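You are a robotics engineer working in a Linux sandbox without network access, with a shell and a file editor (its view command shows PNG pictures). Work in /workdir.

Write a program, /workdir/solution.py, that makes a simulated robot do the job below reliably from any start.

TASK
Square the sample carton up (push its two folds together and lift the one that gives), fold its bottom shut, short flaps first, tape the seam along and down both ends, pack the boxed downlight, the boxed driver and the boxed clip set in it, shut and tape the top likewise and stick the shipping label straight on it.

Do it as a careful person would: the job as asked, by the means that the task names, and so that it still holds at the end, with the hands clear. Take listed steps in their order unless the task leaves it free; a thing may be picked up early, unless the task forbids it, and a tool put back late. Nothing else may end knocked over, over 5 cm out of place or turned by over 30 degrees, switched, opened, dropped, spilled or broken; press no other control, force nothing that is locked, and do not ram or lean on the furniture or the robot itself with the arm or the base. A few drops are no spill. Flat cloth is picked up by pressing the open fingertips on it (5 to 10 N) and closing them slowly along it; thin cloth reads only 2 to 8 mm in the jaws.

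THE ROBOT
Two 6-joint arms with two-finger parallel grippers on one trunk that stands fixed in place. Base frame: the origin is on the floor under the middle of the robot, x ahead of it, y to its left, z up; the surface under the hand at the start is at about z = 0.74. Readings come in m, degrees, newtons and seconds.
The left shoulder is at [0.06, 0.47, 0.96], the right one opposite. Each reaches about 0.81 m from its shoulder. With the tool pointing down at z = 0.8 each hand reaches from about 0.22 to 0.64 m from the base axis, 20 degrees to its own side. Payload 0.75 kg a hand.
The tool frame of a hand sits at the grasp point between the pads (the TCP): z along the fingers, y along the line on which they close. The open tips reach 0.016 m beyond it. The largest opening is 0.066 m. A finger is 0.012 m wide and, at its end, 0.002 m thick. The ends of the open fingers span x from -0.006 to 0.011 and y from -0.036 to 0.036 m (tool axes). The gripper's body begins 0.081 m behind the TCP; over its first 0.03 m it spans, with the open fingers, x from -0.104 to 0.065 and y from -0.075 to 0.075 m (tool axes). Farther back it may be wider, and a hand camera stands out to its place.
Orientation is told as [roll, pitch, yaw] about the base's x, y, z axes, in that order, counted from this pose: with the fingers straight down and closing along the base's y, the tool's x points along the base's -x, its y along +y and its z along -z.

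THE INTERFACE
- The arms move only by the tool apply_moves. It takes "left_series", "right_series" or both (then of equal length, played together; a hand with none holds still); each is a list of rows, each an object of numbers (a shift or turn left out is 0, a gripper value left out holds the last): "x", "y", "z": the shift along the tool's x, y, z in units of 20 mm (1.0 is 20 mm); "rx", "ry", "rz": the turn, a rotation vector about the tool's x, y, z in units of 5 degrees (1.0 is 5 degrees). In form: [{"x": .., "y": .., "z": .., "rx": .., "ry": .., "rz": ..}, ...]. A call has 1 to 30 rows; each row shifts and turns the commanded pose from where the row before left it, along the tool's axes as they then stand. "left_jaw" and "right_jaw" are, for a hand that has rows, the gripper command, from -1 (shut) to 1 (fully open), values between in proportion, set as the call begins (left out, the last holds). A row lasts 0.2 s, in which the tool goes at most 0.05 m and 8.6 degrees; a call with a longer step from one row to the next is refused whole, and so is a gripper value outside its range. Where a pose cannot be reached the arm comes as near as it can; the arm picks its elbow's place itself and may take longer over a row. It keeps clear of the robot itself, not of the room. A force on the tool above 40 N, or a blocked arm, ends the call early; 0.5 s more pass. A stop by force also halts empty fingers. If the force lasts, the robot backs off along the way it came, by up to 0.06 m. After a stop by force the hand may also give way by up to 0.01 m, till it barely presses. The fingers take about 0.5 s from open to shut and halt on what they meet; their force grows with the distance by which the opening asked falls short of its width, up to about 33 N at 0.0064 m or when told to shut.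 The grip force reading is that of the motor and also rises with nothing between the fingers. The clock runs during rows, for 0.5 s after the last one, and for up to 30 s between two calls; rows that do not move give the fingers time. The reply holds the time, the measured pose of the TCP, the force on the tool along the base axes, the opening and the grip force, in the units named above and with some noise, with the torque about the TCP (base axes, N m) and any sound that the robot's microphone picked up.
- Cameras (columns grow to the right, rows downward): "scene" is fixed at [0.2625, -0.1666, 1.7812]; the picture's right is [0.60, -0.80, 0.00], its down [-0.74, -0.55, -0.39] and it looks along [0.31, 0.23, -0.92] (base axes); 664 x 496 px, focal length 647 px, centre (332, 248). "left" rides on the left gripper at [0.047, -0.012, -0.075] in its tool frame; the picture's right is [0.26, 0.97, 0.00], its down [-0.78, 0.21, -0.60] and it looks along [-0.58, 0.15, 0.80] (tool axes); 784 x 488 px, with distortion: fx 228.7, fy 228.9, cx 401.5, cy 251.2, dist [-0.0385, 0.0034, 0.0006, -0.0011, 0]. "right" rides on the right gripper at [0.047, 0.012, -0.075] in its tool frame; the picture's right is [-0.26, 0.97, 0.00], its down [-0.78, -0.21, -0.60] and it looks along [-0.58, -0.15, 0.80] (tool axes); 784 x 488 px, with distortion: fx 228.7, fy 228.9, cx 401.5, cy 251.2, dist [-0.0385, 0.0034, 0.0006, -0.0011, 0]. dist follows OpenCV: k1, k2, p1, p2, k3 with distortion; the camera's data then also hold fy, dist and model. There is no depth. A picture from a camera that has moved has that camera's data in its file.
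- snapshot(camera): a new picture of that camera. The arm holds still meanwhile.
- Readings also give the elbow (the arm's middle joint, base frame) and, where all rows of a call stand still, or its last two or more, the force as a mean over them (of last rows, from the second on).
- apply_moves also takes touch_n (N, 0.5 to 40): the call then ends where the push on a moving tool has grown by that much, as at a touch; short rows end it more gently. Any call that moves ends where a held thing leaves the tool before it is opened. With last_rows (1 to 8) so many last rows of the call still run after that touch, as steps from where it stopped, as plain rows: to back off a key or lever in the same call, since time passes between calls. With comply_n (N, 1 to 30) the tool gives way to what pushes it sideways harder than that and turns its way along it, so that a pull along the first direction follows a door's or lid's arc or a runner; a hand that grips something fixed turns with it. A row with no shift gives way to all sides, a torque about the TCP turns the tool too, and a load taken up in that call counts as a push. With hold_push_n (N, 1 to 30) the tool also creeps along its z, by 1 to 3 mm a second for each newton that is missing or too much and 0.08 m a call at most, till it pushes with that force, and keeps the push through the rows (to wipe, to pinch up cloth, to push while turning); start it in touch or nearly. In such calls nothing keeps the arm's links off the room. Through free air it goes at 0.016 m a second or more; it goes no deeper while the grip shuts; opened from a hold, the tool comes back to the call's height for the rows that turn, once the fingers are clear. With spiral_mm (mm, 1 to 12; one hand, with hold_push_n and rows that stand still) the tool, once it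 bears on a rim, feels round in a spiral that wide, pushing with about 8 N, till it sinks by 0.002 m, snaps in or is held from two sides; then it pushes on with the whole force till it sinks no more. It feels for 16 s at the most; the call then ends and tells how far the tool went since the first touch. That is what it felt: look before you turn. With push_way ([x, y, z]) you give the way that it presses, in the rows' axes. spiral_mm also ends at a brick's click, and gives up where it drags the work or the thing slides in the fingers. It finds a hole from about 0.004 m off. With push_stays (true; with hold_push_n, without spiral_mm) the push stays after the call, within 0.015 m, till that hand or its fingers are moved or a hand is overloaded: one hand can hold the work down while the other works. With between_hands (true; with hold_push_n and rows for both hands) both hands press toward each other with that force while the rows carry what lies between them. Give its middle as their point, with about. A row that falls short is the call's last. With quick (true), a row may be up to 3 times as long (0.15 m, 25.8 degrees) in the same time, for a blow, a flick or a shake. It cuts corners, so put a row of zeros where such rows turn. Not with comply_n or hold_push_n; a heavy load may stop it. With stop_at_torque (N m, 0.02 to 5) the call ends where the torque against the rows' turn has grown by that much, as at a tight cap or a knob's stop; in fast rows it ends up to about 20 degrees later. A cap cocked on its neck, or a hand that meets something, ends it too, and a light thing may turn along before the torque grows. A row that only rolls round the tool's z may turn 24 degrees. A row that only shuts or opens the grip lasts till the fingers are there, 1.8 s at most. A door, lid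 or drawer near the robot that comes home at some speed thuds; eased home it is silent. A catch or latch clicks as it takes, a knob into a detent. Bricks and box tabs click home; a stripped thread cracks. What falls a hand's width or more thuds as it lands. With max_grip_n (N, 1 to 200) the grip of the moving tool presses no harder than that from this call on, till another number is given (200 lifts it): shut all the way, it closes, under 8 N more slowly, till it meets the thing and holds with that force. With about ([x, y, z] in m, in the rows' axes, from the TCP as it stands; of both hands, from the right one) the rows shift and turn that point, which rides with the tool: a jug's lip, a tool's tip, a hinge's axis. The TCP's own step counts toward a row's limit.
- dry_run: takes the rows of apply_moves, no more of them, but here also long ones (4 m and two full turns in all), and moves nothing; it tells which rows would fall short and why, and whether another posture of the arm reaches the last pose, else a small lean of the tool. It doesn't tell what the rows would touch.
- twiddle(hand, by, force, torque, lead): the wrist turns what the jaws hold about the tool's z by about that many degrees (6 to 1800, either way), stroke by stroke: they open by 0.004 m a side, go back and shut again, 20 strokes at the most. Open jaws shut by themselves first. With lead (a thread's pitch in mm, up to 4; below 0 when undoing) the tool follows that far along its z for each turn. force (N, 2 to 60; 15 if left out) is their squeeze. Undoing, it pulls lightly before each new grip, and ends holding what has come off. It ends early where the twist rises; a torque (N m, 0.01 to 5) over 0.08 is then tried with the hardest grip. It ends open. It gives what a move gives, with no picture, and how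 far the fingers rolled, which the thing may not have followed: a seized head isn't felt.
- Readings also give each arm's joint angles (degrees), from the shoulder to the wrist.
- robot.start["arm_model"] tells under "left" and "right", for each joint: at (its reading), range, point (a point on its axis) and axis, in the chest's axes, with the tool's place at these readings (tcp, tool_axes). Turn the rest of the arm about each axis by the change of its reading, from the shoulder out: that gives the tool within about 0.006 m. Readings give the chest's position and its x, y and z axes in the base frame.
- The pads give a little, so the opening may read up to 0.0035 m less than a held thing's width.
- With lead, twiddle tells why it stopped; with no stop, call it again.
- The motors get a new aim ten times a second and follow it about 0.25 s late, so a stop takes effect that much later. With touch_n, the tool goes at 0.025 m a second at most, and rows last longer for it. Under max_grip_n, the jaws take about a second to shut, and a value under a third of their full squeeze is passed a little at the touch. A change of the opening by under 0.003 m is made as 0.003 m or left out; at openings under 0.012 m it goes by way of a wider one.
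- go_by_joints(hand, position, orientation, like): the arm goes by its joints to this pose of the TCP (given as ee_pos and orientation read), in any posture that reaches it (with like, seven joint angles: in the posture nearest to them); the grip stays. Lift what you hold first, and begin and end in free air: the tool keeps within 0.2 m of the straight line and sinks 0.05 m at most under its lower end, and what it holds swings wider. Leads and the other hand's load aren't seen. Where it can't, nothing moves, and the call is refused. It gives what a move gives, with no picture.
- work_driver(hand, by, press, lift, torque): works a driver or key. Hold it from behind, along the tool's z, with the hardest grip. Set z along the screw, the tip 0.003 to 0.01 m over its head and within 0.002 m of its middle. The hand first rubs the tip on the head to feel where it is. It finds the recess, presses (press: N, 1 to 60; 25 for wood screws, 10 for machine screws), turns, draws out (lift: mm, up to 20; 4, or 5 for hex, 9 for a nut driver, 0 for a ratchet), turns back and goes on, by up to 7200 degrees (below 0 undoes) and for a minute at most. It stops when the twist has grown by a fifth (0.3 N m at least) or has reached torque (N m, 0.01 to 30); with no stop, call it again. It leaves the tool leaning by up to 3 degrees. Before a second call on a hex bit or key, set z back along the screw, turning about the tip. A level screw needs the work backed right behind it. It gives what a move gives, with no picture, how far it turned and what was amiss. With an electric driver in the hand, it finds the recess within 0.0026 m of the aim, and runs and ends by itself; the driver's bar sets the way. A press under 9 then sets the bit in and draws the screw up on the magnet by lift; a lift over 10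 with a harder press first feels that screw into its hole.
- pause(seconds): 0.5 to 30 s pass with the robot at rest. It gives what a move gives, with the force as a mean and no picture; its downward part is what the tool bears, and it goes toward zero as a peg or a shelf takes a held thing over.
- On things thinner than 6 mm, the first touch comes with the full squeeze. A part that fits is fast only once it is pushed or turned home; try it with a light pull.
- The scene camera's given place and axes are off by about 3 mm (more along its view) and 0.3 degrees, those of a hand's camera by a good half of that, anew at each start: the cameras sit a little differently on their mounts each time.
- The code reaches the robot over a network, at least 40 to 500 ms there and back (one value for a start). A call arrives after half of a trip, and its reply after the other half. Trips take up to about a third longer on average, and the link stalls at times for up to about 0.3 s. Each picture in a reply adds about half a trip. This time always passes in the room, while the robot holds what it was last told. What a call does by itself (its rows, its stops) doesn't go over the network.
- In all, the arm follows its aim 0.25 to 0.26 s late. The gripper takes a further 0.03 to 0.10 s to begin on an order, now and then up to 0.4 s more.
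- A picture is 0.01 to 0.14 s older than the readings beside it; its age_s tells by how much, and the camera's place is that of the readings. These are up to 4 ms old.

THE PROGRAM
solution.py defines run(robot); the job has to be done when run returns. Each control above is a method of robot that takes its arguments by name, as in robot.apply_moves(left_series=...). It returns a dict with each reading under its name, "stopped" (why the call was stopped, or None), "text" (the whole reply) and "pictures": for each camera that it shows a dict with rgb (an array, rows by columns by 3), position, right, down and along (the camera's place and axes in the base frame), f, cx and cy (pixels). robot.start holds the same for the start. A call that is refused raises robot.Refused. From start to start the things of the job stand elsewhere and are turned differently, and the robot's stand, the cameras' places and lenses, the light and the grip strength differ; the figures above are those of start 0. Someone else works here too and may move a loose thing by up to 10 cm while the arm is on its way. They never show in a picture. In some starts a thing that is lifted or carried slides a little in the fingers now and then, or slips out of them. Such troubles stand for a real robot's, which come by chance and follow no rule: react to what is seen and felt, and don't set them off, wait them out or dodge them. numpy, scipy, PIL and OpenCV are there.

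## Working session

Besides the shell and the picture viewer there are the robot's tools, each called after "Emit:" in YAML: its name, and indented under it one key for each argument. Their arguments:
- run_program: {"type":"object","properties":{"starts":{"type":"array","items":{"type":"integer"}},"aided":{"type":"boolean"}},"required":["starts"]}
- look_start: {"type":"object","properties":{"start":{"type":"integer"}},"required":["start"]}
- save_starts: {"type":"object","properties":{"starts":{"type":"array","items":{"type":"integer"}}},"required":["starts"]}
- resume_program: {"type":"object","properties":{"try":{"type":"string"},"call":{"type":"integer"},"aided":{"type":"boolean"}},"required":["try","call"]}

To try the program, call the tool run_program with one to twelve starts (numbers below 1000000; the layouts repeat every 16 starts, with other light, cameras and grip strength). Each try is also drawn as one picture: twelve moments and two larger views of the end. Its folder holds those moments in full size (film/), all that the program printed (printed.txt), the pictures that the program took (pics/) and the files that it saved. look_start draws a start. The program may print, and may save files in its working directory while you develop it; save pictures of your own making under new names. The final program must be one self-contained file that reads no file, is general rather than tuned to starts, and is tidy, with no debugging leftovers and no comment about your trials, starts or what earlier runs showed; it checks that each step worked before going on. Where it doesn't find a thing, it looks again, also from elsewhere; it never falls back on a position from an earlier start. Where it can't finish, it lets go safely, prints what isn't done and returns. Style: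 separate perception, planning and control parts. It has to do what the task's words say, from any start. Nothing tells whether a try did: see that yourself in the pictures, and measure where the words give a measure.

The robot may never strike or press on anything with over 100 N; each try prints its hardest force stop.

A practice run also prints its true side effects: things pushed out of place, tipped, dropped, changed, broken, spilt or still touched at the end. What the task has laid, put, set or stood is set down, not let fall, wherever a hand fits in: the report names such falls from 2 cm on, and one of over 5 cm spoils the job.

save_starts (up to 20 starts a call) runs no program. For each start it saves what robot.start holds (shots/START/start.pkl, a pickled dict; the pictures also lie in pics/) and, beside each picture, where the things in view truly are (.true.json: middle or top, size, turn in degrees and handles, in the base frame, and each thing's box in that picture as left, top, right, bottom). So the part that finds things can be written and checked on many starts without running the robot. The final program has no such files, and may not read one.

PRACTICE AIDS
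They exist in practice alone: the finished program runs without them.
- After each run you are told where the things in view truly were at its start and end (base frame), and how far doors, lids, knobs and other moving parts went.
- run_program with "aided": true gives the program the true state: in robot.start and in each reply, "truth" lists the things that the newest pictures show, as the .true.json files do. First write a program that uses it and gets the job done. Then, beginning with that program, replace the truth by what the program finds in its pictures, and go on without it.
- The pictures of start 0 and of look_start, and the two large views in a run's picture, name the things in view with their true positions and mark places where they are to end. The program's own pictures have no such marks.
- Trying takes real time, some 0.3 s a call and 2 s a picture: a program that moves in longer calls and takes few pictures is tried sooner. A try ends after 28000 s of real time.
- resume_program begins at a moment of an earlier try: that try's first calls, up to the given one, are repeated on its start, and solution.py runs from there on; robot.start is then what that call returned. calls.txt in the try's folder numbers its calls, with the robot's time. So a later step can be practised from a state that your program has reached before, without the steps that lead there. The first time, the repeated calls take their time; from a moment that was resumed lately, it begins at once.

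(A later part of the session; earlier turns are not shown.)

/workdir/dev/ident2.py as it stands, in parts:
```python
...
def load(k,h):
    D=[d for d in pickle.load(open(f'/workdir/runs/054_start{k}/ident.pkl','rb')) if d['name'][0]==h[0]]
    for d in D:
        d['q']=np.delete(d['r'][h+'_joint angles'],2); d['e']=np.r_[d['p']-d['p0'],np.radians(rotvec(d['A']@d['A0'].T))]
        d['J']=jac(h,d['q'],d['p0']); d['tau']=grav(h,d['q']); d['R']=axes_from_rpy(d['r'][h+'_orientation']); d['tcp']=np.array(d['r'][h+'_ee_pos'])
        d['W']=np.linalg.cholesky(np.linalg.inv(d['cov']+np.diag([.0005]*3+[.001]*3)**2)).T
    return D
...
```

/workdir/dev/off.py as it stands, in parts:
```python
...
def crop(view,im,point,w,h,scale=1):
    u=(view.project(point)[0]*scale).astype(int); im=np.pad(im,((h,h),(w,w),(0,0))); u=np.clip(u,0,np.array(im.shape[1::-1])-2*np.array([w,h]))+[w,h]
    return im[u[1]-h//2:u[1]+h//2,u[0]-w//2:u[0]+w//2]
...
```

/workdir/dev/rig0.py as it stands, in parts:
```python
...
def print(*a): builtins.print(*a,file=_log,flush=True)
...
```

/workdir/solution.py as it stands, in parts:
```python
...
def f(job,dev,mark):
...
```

View /workdir/start0/pics/000_scene.png

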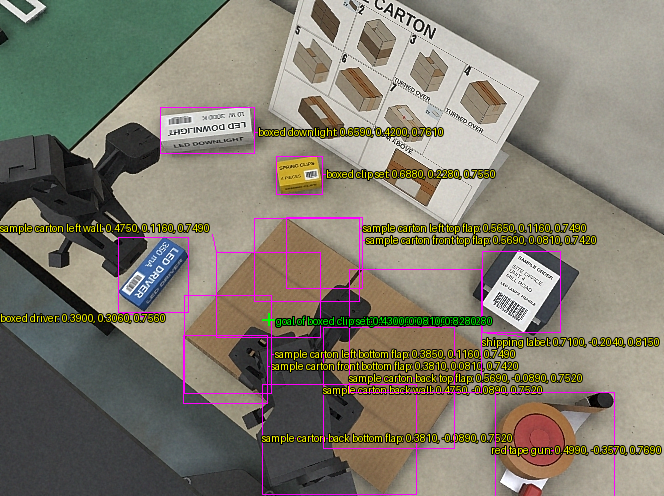

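```bash
cd /workdir; cat dev/dry.py; cat dev/dry_more.py; cat dev/src/47_plan_tape.py; cat dev/logs.sh; ls; ls runs | tail -5
```

```text
"""Runs the job with a perfect robot and expected states: checks reach, joint limits and clearance on the 16 layouts."""
import sys; sys.path.insert(0,'/workdir/dev')
from prog import *
import prog,json,glob,pickle,cmodel,traceback,time
np.set_printoptions(suppress=True,linewidth=220,precision=2)
class Quiet:
    def __getattr__(s,n): return lambda *a,**k:None
    def log(s,*a): s.__dict__.setdefault('lines',[]).append(' '.join(map(str,a)))
def layout(k):
    T=json.load(open('/workdir/dev/layouts.json'))[str(k)]; c=T['sample carton']; yaw=c['yaw']+180
    flat=np.r_[np.array(c['centre'][:2])-level(yaw)[:2]*0.085,yaw]
    g=T['red tape gun']; l=T['shipping label']; f=T['leaflet']; front={0:.28,12:.28,6:.23,15:.23}.get(k,.18)+0.008
    return flat,Scene(front,{7:.4,6:.45}.get(k,.5),standing(*f['centre'][:2],TABLE,f['yaw']+90)@Frame([-0.092,0,0]),standing(*l['centre'],l['yaw']+90),lying_gun(*g['centre'][:2],g['yaw']),{n:lying_box(BOX_SIZES[n],*T['boxed '+n]['centre'][:2],T['boxed '+n]['yaw']) for n in BOX_SIZES})
SHUT=hand_solids(0.0).skin(0.015)
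class DryRig(Rig):
    def __init__(s):
        s.calibration=Calibration(); s.heard=[]; s.at_rest=True; s.time=0; r={}
        for h in HANDS:
            t=Posture(h,PARKED).tcp; r.update({h+'_ee_pos':t.origin,h+'_orientation':Rotation.from_matrix(t.axes@DOWN).as_euler('xyz',degrees=True),h+'_joint angles':np.insert(PARKED,2,0),h+'_opening':WIDEST,h+'_wrist_force':ZERO,h+'_ft_torque':ZERO})
        s.arms={h:Arm(h,s.calibration,r) for h in HANDS}; s.left,s.right=s.arms.values(); s.worst={}; s.holding={}
    def call(s,name,**k):
        for a in s.arms.values():
            a.joints=a.planned
            if a.hand+'_jaw' in k: a.opening=(k[a.hand+'_jaw']+1)/2*WIDEST
        s.time+=k.get('seconds',0.5)+0.2*len(k.get('left_series',k.get('right_series',[])))
        return {'stopped':None}
    def grip(s,hand,opening,most=None):
        a=s.arms[hand]; a.opening=opening; s.holding.pop(hand,None)
        if opening<0.01:
            tip=(a.tcp@FINGERTIP).origin[None]; sc=s.job.scene
            for n,b in sc.boxes.items():
                if b.solids().distance(tip)[0]<0.003: a.opening=b.size[1]; s.holding[hand]=n
            if GUN_HANDLE.placed(sc.gun).distance(tip)[0]<0.012: a.opening=0.019; s.holding[hand]='gun'
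            if hand not in s.holding and a.opening==0: a.opening=0.002
        return a.opening
    def look(s,c): return None
    def note(s,key,value,limit):
        if value<limit and value<s.worst.get(key,(9,))[0]: s.worst[key]=(value,[f.name+':%d'%f.lineno for f in traceback.extract_stack() if f.filename.endswith('prog.py') and f.name not in('move','settle')][-1])
    def move(s,speed=0.15,settle=False,jaws=None,**paths):
        arms=[s.arms[h] for h in paths]; dense=densify([[a.aim]+list(paths[a.hand]) for a in arms],0.02); sc=s.job.scene
        C={a.hand:a.course(f) for a,f in zip(arms,dense)}
        for i in range(len(dense[0])):
            q={h:C[h][i] if h in C else s.arms[h].planned for h in HANDS}; op={h:(jaws or {}).get(h,s.arms[h].opening) for h in HANDS}
            sk={h:Posture(h,q[h]).tcp.at(OPEN_HAND if op[h]>0.03 else SHUT) for h in HANDS}
            for h in C:
                s.note(h[0]+' joint',joint_margin(q[h])/1000,0.004); s.note(h[0]+' sing',abs(q[h][4])/1000,0.006)
                body=sk[h][(OPEN_HAND if op[h]>0.03 else SHUT)[:,2]<-0.025]; s.note(h[0]+' table',body[:,2].min()-TABLE,0.008)
                s.note(h[0]+' fixt',sc.fixtures().distance(body).min(),0.012)
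                tip=(Posture(h,q[h]).tcp@FINGERTIP).origin[None]
                for n,S in [('gun',GUN_BULK.placed(sc.gun))]+[(n,b.solids()) for n,b in sc.boxes.items()]:
                    if s.holding.get(h)!=n and n not in s.holding.values() and not (op[h]>0.03 and S.distance(tip)[0]<0.05): s.note(h[0]+' '+n,S.distance(sk[h]).min(),0.006)
                if s.watch_carton: s.note(h[0]+' carton',s.job.carton.solids().distance(body).min(),0.004)
            s.held(q,sk,op)
            if norm(sk['left'][0]-sk['right'][0])<0.45: s.note('hands',arm_solids('left',q['left'],op['left']).distance(sk['right']).min(),0.015)
        Rig.move(s,speed,False,jaws,**paths)
class DryJob(Job):
    def __init__(s,k):
        s.rig=DryRig(); s.rig.job=s; s.rig.watch_carton=False; s.left,s.right=s.rig.left,s.rig.right; s.flat,s.scene=layout(k); s.carton=flat_carton(*s.flat); s.extra_init()
    def extra_init(s): pass
    def learn_arms(s): pass
    def see_flat_carton(s): return np.r_[s.carton.frame.origin[:2],s.carton.frame.yaw]
    def see_carton(s,make,guesses,*a,**k): s.carton=make(*guesses[0])
    def see_lying_carton(s,corners): g=s.carton.ground; s.carton=lying_carton(*g.origin[:2],g.yaw+90,28 if s.carton.corner<10 else 90)
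    def see_box(s,name,*a,**k): return s.scene.boxes[name]
    def transfer(s,hand,name,grip,spot): s.notes.append('%s:%s'%(hand[0],name[:3])); Job.transfer(s,hand,name,grip,spot)
    def approach(s,*a,**k):
        s.rig.watch_carton=True; Job.approach(s,*a,**k); s.rig.watch_carton=False
exec(open('/workdir/dev/dry_more.py').read())
if __name__=='__main__':
    only=sys.argv[2].split(',') if len(sys.argv)>2 else None
    for k in (range(16) if len(sys.argv)<2 or sys.argv[1]=='all' else map(int,sys.argv[1].split(','))):
        prog.DEV=Quiet(); job=DryJob(k); job.notes=[]; out=''; t0=time.time()
        for step in job.steps():
            job.rig.worst={}; prog.DEV.lines=[]
            try: step()
            except Trouble as e: out+='\n    FAIL %s: %s %s %s'%(step.__name__,e,[f.name+':%d'%f.lineno for f in traceback.extract_tb(e.__traceback__)][1:4],prog.DEV.lines[-2:]); break
            finally:
                if job.rig.worst and (only is None or step.__name__ in only): out+='\n    '+step.__name__+': '+', '.join('%s %.0f (%s)'%(n,v*1000,w) for n,(v,w) in job.rig.worst.items())
        print(k,'work',job.work*1000,' '.join(job.notes),'%.0fs/%.0fs'%(job.rig.time,time.time()-t0),out)
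import os
GUN_SKIN=GUN_BULK.skin(0.015); HANG=eval(os.environ.get('HANG','[(-6,1,0),(0,9,5),(0,12,-20)]'))
def see_held_gun(s):
    r,d,p=HANG[min(s.pries,2)]; G=GUN_GRIP.origin
    s.hang=np.array([0.007*s.pries,0,0,r,d,p]); s.right.tool=gun_as_tool(s.hang)
def see_gun(s): s.pries=0; return s.scene.gun
def tape_wall(s,end):
    a,b=WALL_STOPS[end][::2]
    F=s.carton.frame; s.see_held_gun(); s.rig.move(right=[F@on_wall(end,a,gap=0.006),F@on_wall(end,a,14,4.5),F@on_wall(end,b,17,4.5),F@on_wall(end,b,5,gap=0.01)]); s.pries+=1; s.see_held_gun()
DryJob.seat_gun=lambda s:None
DryJob.see_held_gun,DryJob.see_gun,DryJob.tape_wall=see_held_gun,see_gun,tape_wall
def held(s,q,sk,op):
    if s.holding.get('right')=='gun' and s.right.weight and s.right.tool is not FINGERTIP:
        sc=s.job.scene; P=(Posture('right',q['right']).tcp@s.right.tool@Frame(-ROLLER)).at(GUN_SKIN)
        s.note('G fixt',sc.obstacles(but='gun').distance(P).min(),0.012); s.note('G left',arm_solids('left',q['left'],op['left']).distance(P).min(),0.015)
        if norm(P.mean(0)[:2]-s.job.carton.frame.origin[:2])>0.36 or 1: s.note('r carton',s.job.carton.solids().distance(sk['right']).min(),0.01)
DryRig.held=held
_pack=Job.pack_box
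def pack_box(s,name):
    s.rig.watch_carton=True; _ap=s.approach; s.approach=lambda *a,**k:Job.approach(s,*a,**k); _pack(s,name); s.rig.watch_carton=False; del s.approach
DryJob.pack_box=pack_box
FROM=os.environ.get('SKIP')
if FROM: DryJob.tape_seam=lambda s:(s.rig.move(left=[s.left.aim.pushing().shifted(0.06*Z)]),s.park('left'))


# ======================================================================================
# Planning: the tape gun. While it is held, the right arm's tool is the gun's frame moved to its roller.
# ======================================================================================

GUN_WEIGHT, GUN_BALANCE = 4.5, np.array([0.02, -0.01, 0.0])
GUN_NOSE = np.array([0.147, -0.058, -GUN_HALF_WIDTH])
GUN_LEANS, GUN_SWEEPS = ((7, 7), (10, 7), (13, 7), (13, 3), (16, 0)), (-20, -35, -50, -65)


@dataclass
class GunLift:
    """How the lying gun is taken up and laid back.

    The hand leans sideways to keep the forearm off its stop, and pitches to allow for the gun's sag. The gun
    rolls up from its side with its nose near the table, and sweeps round meanwhile to spare the wrist.
    """
    gun: Frame
    lean: float
    pitch: float
    sweep: float

    def grip(self, up=0.0):
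        tilt = turn(X, self.lean + 50 * up) @ turn(Y, self.pitch - 50 * up)
        return self.gun @ GUN_GRIP.shifted(up * Z).turned(tilt) @ FINGERTIP

    @property
    def hang(self):
        """How the gun hangs in the hand as it is gripped."""
        return np.r_[ZERO, rotvec((turn(X, self.lean) @ turn(Y, self.pitch)).T)]

    def rollers(self):
        def rolled(share, up):
            axes = turn(Z, self.sweep * share) @ self.gun.axes @ turn(Y, 28 * share) @ turn(X, 58 * share)
            return Frame(self.gun.at(GUN_NOSE) + up * Z, axes) @ Frame(ROLLER - GUN_NOSE)

        return [rolled(k / 10, min(0.01, 0.005 * k)) for k in range(11)] + [rolled(1.2, 0.05), rolled(1.45, 0.15)]

    def taking(self):
        """The fingertips' path down to the handle and up with the gun."""
        fingers = gun_as_tool(self.hang, 90).inverse() @ FINGERTIP
        return [self.grip(0.13), self.grip(0.06)] + [roller @ fingers for roller in self.rollers()]

    def laying(self, hang, share):
        """The fingertips' path that lays the gun back, with a share of its slip in the jaws made good."""
        held, lying = gun_as_tool(hang), gun_as_tool(self.hang + share * hang * [1, 0, 0, 0, 0, 1], 90)
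        return [roller.shifted(0.002 * Z) @ held.blend(lying, done).inverse() @ FINGERTIP
                for roller, done in zip(self.rollers()[::-1], np.r_[0, 0, np.linspace(0, 1, 11)])]


def gun_as_tool(hang, most=(10, 9, 30)):
    """The roller as the hand's tool. The wrist can make good only so much of each turn of the gun in the jaws."""
    roller = GUN_GRIP.inverse() @ hanging(hang) @ Frame(ROLLER)
    return Frame(roller.origin, GUN_GRIP.axes.T @ spin(np.clip(hang[3:], np.negative(most), most)))


def rolling(x, z, slope, push=(0, 0)):
    """The roller in the carton's frame, z above the shut flaps. The handle rises toward +x with the slope."""
    return Frame([x, 0, LID + z], turn(Z, 180) @ turn(Y, slope) @ np.column_stack([X, Z, -Y]), [push[0], 0, push[1]])


def pried(roller, angle):
    """The aim for a roller that the hand presses on by turning the gun about the grip."""
    grip = Frame(GUN_GRIP.origin - ROLLER)
    return (roller @ grip @ Frame(axes=turn(Z, angle)) @ grip.inverse()).pushing(roller.push)


END = LENGTH / 2 + BOARD
WALL_SLOPES = {-1: 110.0, 1: 35.0}
WALL_STOPS = {-1: (-0.042, -0.023, -0.003), 1: (-0.008, -0.027, -0.048)}
# How far the roller wanders sideways at the first, second and third press, as the handle shifts in the jaws.
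WALL_DRIFTS = {-1: (-0.009, -0.004, -0.004), 1: (0.0, 0.0, 0.0)}


def on_wall(end, z, pry=0.0, force=0.0, gap=0.0):
    """The roller on the wall at one end (-1 or 1) of the seam."""
    return pried(rolling(end * (END + ROLLER_RADIUS + gap), z, WALL_SLOPES[end], (-end * force, 0)), end * pry)


def on_top(x, force=0.0, gap=0.0, slope=80.0):
    """The roller on the seam. At this slope it lies right under the grip, so the push does not pry."""
    return rolling(x, ROLLER_RADIUS + gap, slope, (0, -force))


def plan_leaving_seam():
    """Up from the far wall and back over the carton. The gun leans, so that the wrist stays bent."""
    return [rolling(x, 0.06, slope).shifted(y * Y).turned(turn(X, lean))
            for x, y, slope, lean in ((END + 0.04, 0, 50, -20), (0.0, 0.08, 75, -20), (-0.08, 0.16, 70, 0))]


def holding_aside(force=0.0, up=0.0):
    """The open left fingertips on the far flap, leaning out of the gun's way."""
    return Frame([0.03, -0.064, LID + 0.003 + up], leaning(-90, 30, 270), -force * Z)
#!/bin/bash
# logs.sh RUN [grep-pattern] [width]
for d in $(ls -d /workdir/runs/${1}*); do echo "## $(basename $d)"; grep -E "${2:-.}" $d/log.txt | sed -E 's/np.float64//g; s/ +/ /g; s/\[ /[/g; s/ \]/]/g; s#/workdir/dev/##g' | cut -c1-${3:-230}; done
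dev
pics
py
runs
shots
show_true.py
solution.py
start0
080_start11
081_start11
082_start11
083_start11
084_start11
```

```bash
cd /workdir; python3 - <<'E'
import json
T=json.load(open('dev/layouts.json'))
for k in map(str,range(16)):
    t=T[k]; l=t['shipping label']; g=t['red tape gun']; f=t['leaflet']
    print(k,'label',[round(v,3) for v in l['centre'][:2]],round(l['yaw']+90),'gun',[round(v,2) for v in g['centre'][:2]],g['yaw'],'leaf',[round(v,2) for v in f['centre'][:2]],f['yaw']+90)
E
dev/logs.sh 084 . 200 | cut -c1-200 | tail -32
```

```text
0 label [0.71, -0.204] 0 gun [0.5, -0.36] 5.0 leaf [0.86, 0.16] 0.0
1 label [0.686, -0.228] 16 gun [0.45, -0.43] -6.0 leaf [0.76, 0.13] 1.0
2 label [0.61, -0.304] 0 gun [0.4, -0.46] 5.0 leaf [0.76, 0.06] 0.0
3 label [0.61, -0.304] 0 gun [0.4, -0.46] 5.0 leaf [0.76, 0.06] 0.0
4 label [0.584, -0.246] 1 gun [0.46, -0.44] 6.0 leaf [0.73, 0.05] -1.0
5 label [0.61, -0.154] 0 gun [0.4, -0.31] 5.0 leaf [0.76, 0.21] 0.0
6 label [0.66, -0.354] 0 gun [0.45, -0.51] 5.0 leaf [0.81, 0.01] 0.0
7 label [0.67, -0.392] -9 gun [0.37, -0.59] 13.0 leaf [0.74, -0.03] -4.0
8 label [0.628, -0.265] -7 gun [0.49, -0.48] -8.0 leaf [0.76, 0.06] 0.0
9 label [0.61, -0.304] 0 gun [0.4, -0.46] 5.0 leaf [0.76, 0.06] 0.0
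10 label [0.635, -0.247] -10 gun [0.52, -0.48] 30.0 leaf [0.76, 0.06] 0.0
11 label [0.66, -0.255] -1 gun [0.43, -0.43] -16.0 leaf [0.73, 0.14] 4.0
12 label [0.713, -0.28] 20 gun [0.54, -0.46] -9.0 leaf [0.84, 0.08] 1.0
13 label [0.723, -0.276] -12 gun [0.48, -0.42] 10.0 leaf [0.75, 0.04] -5.0
14 label [0.68, -0.275] -25 gun [0.37, -0.42] 6.0 leaf [0.76, 0.06] 0.0
15 label [0.705, -0.274] -22 gun [0.44, -0.37] 8.0 leaf [0.82, 0.1] 1.0
## 084_start11
807/1546 RESUMED 0.10
807/1546 goal [358.8 -66.6 848.] -27.61613462960559
807/1546 15.227923880820029 24.60233161113854
814/1556 T 60 shipping label [360 -73 891] yaw -117.0 tilt 29
814/1556 r [331 -53 913] miss [0 -1 -1 0 0 0] F [1 0 -4] op 0 q [80 47 73 -68 100 -144] |
818/1559 T 0.04 shipping label [358 -71 873] yaw -117.0 tilt 30
818/1559 r [329 -51 896] miss [-1 0 1 0 0 0] F [0 -4 2] op 0 q [81 50 72 -68 99 -142] |
822/1563 T 0.025 shipping label [355 -70 864] yaw -117.0 tilt 22
822/1563 r [323 -49 881] miss [0 -1 1 0 0 0] F [0 -6 2] op 0 q [81 52 72 -67 99 -140] |
826/1566 T 0.012 shipping label [354 -69 858] yaw -117.0 tilt 14
826/1566 r [321 -47 868] miss [0 0 2 0 0 0] F [-1 -6 2] op 0 q [82 53 71 -67 99 -139] |
830/1569 T 0.004 shipping label [353 -69 854] yaw -117.0 tilt 9
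830/1569 r [319 -47 860] miss [-1 0 2 0 0 0] F [0 -5 2] op 0 q [82 55 70 -67 99 -138] |
832/1571 === MARK before laid
841/1586 {'left': (-0.008989442523652857)}
843/1587 T dab shipping label [353 -68 853] yaw -117.0 tilt 10
843/1587 l [394 -85 859] miss [0 0 0 0 0 0] F [-3 2 4] op 39 q [55 45 63 17 43 14] | r [319 -46 859] miss [0 0 1 1 0 0] F [0 -2 1] op 0 q [82 55 70 -66 99 -138] |
847/1592 T dab2 shipping label [349 -66 852] yaw -117.0 tilt 6
847/1592 l [373 -68 860] miss [9 1 10 -1 -1 1] F [3 0 15] op 38 q [57 38 75 18 37 13] | r [316 -44 857] miss [-4 2 -2 1 0 0] F [0 -3 0] op 0 q [82 55 70 -66 99 -138] |
851/1595 T open shipping label [350 -66 852] yaw -117.0 tilt 0
851/1595 l [372 -68 859] miss [9 1 9 -1 -1 1] F [2 1 16] op 39 q [57 38 75 18 37 13] | r [317 -44 861] miss [-3 2 2 0 0 0] F [-1 -2 4] op 11 q [82 55 70 -67 99 -138] |
853/1598 TEXT apply_moves right hand out of reach, approached as far as the arm can: row 7 (row 7: the arm would meet the robot's body; short by 0.004 m and 0.0 degrees)
855/1599 T out shipping label [349 -66 846] yaw -117.0 tilt 0
855/1599 l [372 -68 859] miss [9 1 9 -1 -1 1] F [2 1 15] op 38 q [57 38 75 18 37 13] | r [302 -37 864] miss [8 -5 -1 0 0 0] F [0 -5 2] op 12 q [84 55 68 -66 101 -139] |
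857/1600 === MARK before out
857/1600 END real 49 s
```

```bash
cd /workdir; ls runs/084_start11/pics | tail -12; ls runs/084_start11; python3 - <<'E'
from PIL import Image
import glob
fs=sorted(glob.glob('runs/084_start11/pics/*scene.png'))
a=Image.open(fs[-1]).crop((180,200,560,496)).resize((760,592))
b=Image.open('start0/pics/000_scene.png')
import os
print(fs[-1])
a.save('pics/m.png')
E
ls pics | head -40
```

```text
921_scene.json
921_scene.png
922_right.json
922_right.png
925_scene.json
925_scene.png
926_right.json
926_right.png
929_scene.json
929_scene.png
930_right.json
930_right.png
calls.txt
dev.pkl
film
film.png
log.txt
pics
printed.txt
solution.py
runs/084_start11/pics/929_scene.png
all0.png
all1.png
layouts.png
m.png
n.png
ortho16.png
tab.png
```

View /workdir/pics/m.png

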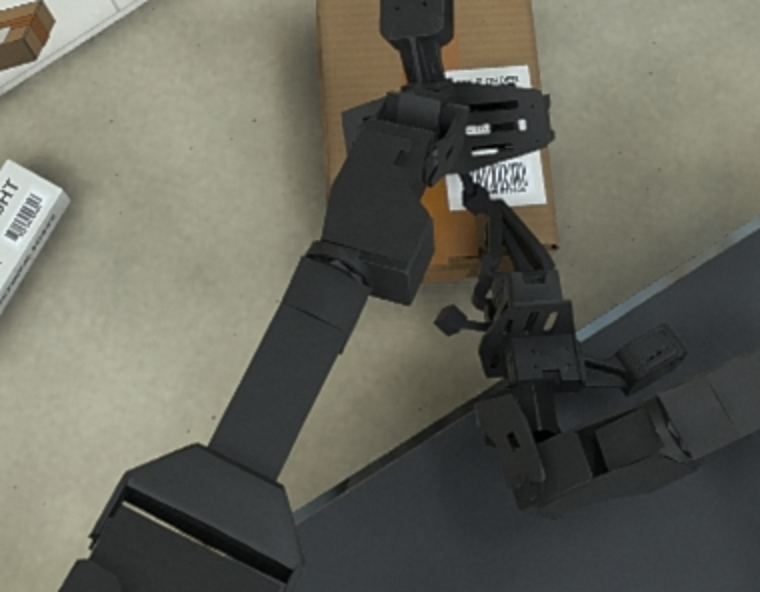

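```bash
cd /workdir; cat runs/083_start11/solution.py | cut -c1-260; dev/logs.sh 083 'T |MARK' 150; cat dev/src/46_plan_flaps.py | head -100
```

```text
import sys; sys.path.insert(0,'/workdir/dev')
import harness
from prog import *
def f(job,dev,mark):
    rig=job.rig; L=job.scene.label
    def P(back=0,pitch=15,x=-0.045): return L@Frame([x,0,0],turn(Y,pitch)@axes_along(X,Y))@Frame(-back*Z)
    def rep(n): dev.peek(job,n,'label'); rig.look('right')
    job.approach('right',[P(0.04).shifted(0.15*Z),P(0.04),P()],0.03)
    rig.move(right=[P(0.04)],settle=True); rep('near')
    rig.move(right=[P()],speed=0.04,settle=True); rep('at')
    rig.grip('right',0.0); rep('shut'); mark('pinched')
    for d in ([-0.01,0,0.01],[-0.02,0,0.025],[-0.03,0,0.05],[-0.06,0,0.09],[-0.12,0,0.13]):
        rig.move(right=[P().shifted(d)],speed=0.03); rep(str(d))
    mark('held')
def run(robot): harness.run(robot,extra=f,skip=True)
## 083_start11
773/1513 T near shipping label [660 -255 815] yaw -91.0 tilt 0 label feeder [686 -256 777] yaw -91.0 tilt 0
780/1521 T at shipping label [660 -255 815] yaw -91.0 tilt 0 label feeder [686 -256 777] yaw -91.0 tilt 0
784/1524 T shut shipping label [661 -255 820] yaw -91.0 tilt 0 label feeder [686 -256 777] yaw -91.0 tilt 0
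786/1526 === MARK before pinched
789/1528 T [-0.01, 0, 0.01] shipping label [649 -255 821] yaw -90.0 tilt 1 label feeder [686 -256 777] yaw -91.0 tilt 0
793/1532 T [-0.02, 0, 0.025] shipping label [638 -255 828] yaw -90.0 tilt 14 label feeder [686 -256 777] yaw -91.0 tilt 0
797/1535 T [-0.03, 0, 0.05] shipping label [623 -255 841] yaw -90.0 tilt 30 label feeder [686 -256 777] yaw -91.0 tilt 0
801/1540 T [-0.06, 0, 0.09] shipping label [594 -254 881] yaw -90.0 tilt 30 label feeder [686 -256 777] yaw -91.0 tilt 0
805/1545 T [-0.12, 0, 0.13] shipping label [533 -256 921] yaw -90.0 tilt 31 label feeder [686 -256 777] yaw -91.0 tilt 0
807/1546 === MARK before held


# ======================================================================================
# Planning: the flaps. All frames are given in the upright carton's own frame.
# ======================================================================================

FLAP_SPRING = (0.2, 0.2, 0.4, 0.4)


def on_flap(flap, angle, axes, reach, along=0.0, gap=0.0):
    """Fingertips on the outer face of an upper flap, this far from its crease; in touch they bear its spring."""
    middle, out, _, height = Carton(Frame()).walls()[flap]
    way, face = Z * cos(angle) - out * sin(angle), out * cos(angle) + Z * sin(angle)
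    force = 0.0 if gap else FLAP_SPRING[flap] * np.interp(angle, (0, 10, 50, 90), (0.2, 1, 1, 0.8)) / reach
    return Frame(middle + Z * height + reach * way + (BOARD + 0.002 + gap) * face + along * cross(Z, out), axes, -force * face)


def plan_short_flap(hand, most):
    """A hand's paths to its short flap, to fold it this far, and away. It leans clear of the far long flap."""
    s = SIDE[hand]

    def tips(angle, gap=0.0):
        axes = turn(X, -20) @ turn(Y, s * np.interp(angle, (0, 130), (55, 0))) @ turn(Z, -90) @ DOWN
        return on_flap(HANDS.index(hand), angle, axes, 0.05, -s * 0.035, gap)

    near = [tips(0, 0.04).shifted(0.09 * Z), tips(0, 0.02)]
    away = [tips(angle, 0.001) for angle in np.arange(most - 10, 65, -10)] + [tips(70, 0.09)]
    return near, [tips(angle) for angle in np.r_[np.arange(0, most, 10), most]], away


PINCHES = ((-0.025, -20), (0.0, -10), (0.0, 0), (0.0, 10), (0.025, 20))


def plan_drag(start, goal, along, lean):
    """The right fingertips' path down round the long flap on the +y side, to the goal with it, and up."""
    pinch = Frame([along, (WIDTH + BOARD) / 2, LONG_HINGE + FLAP - 0.036], turn(Y, lean) @ DOWN)
    course = [start.blend(goal, share) @ pinch for share in np.linspace(0, 1, 9)]
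    return [course[0].shifted(0.065 * Z)] + course + [course[-1].shifted(0.065 * Z)]


SEAM_HOLD, HOLD_AT = leaning(0, 35, 180), 0.04


def on_near_flap(angle, gap=0.0):
    """The shut right fingertips on the long flap on the +y side."""
    return on_flap(2, angle, leaning(98, 35, -SEAM), (WIDTH - WIDEST) / 2, 0.033 - HOLD_AT, gap)


def on_far_flap(angle, raised=45.0, gap=0.0, reach=(WIDTH - WIDEST) / 2):
    """The open left hand on the other long flap. It pushes with its outer finger, and is rolled to raise
    the inner one, which passes over the flap's edge and ends on the right hand's flap."""
    finger = on_flap(3, angle, turn(X, raised) @ SEAM_HOLD, reach, HOLD_AT, gap)
    return (finger @ Frame(-WIDEST / 2 * Y)).pushing(finger.push)


def way_to_flap(on, angle=0):
    return [on(angle, gap=0.03).shifted(0.09 * Z), on(angle, gap=0.015)]


def plan_long_flaps():
    """Pairs of frames in which the hands fold both long flaps at once, so that their pushes cancel."""
    return [(on_far_flap(angle, np.interp(angle, (40, 90), (45, 0))), on_near_flap(angle)) for angle in range(0, 91, 10)]


def plan_long_flaps_in_turn():
    """The left hand's path that shuts its half folded flap, and pairs of frames in which it then
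    holds the carton down by that flap while the right hand folds the other."""
    first = [on_far_flap(angle, 50, reach=np.interp(angle, (35, 90), (0.072, 0.052))) for angle in range(30, 91, 10)]
    stages = [(60, angle) for angle in range(0, 91, 10)] + [(0, 90)]
    return first, [(on_far_flap(90, raised).pushing(-14 * Z), on_near_flap(angle)) for raised, angle in stages]


def wedging(z):
    """The open right fingers in the gap between the short flaps, which they take down with them."""
    return Frame([0.0, -0.002, SHORT_HINGE + z], turn(X, -np.interp(z, (0.04, 0.12), (10, 22))) @ turn(Z, -90) @ DOWN)


def pinching_far_flap(angle, back=0.0):
    """The left fingertips round the end of their long flap, out of the right hand's way."""
    crease = Frame([0.0, -WIDTH / 2, LONG_HINGE], turn(X, -angle))
    return crease @ Frame([0.098, -BOARD / 2, 0.064], turn(Y, 44) @ turn(Z, 180) @ DOWN) @ Frame(-back * Z)


def holding_seam(force):
    """The open left fingertips on both shut flaps."""
    return Frame([HOLD_AT, 0, LID + 0.003], SEAM_HOLD, -force * Z)
```

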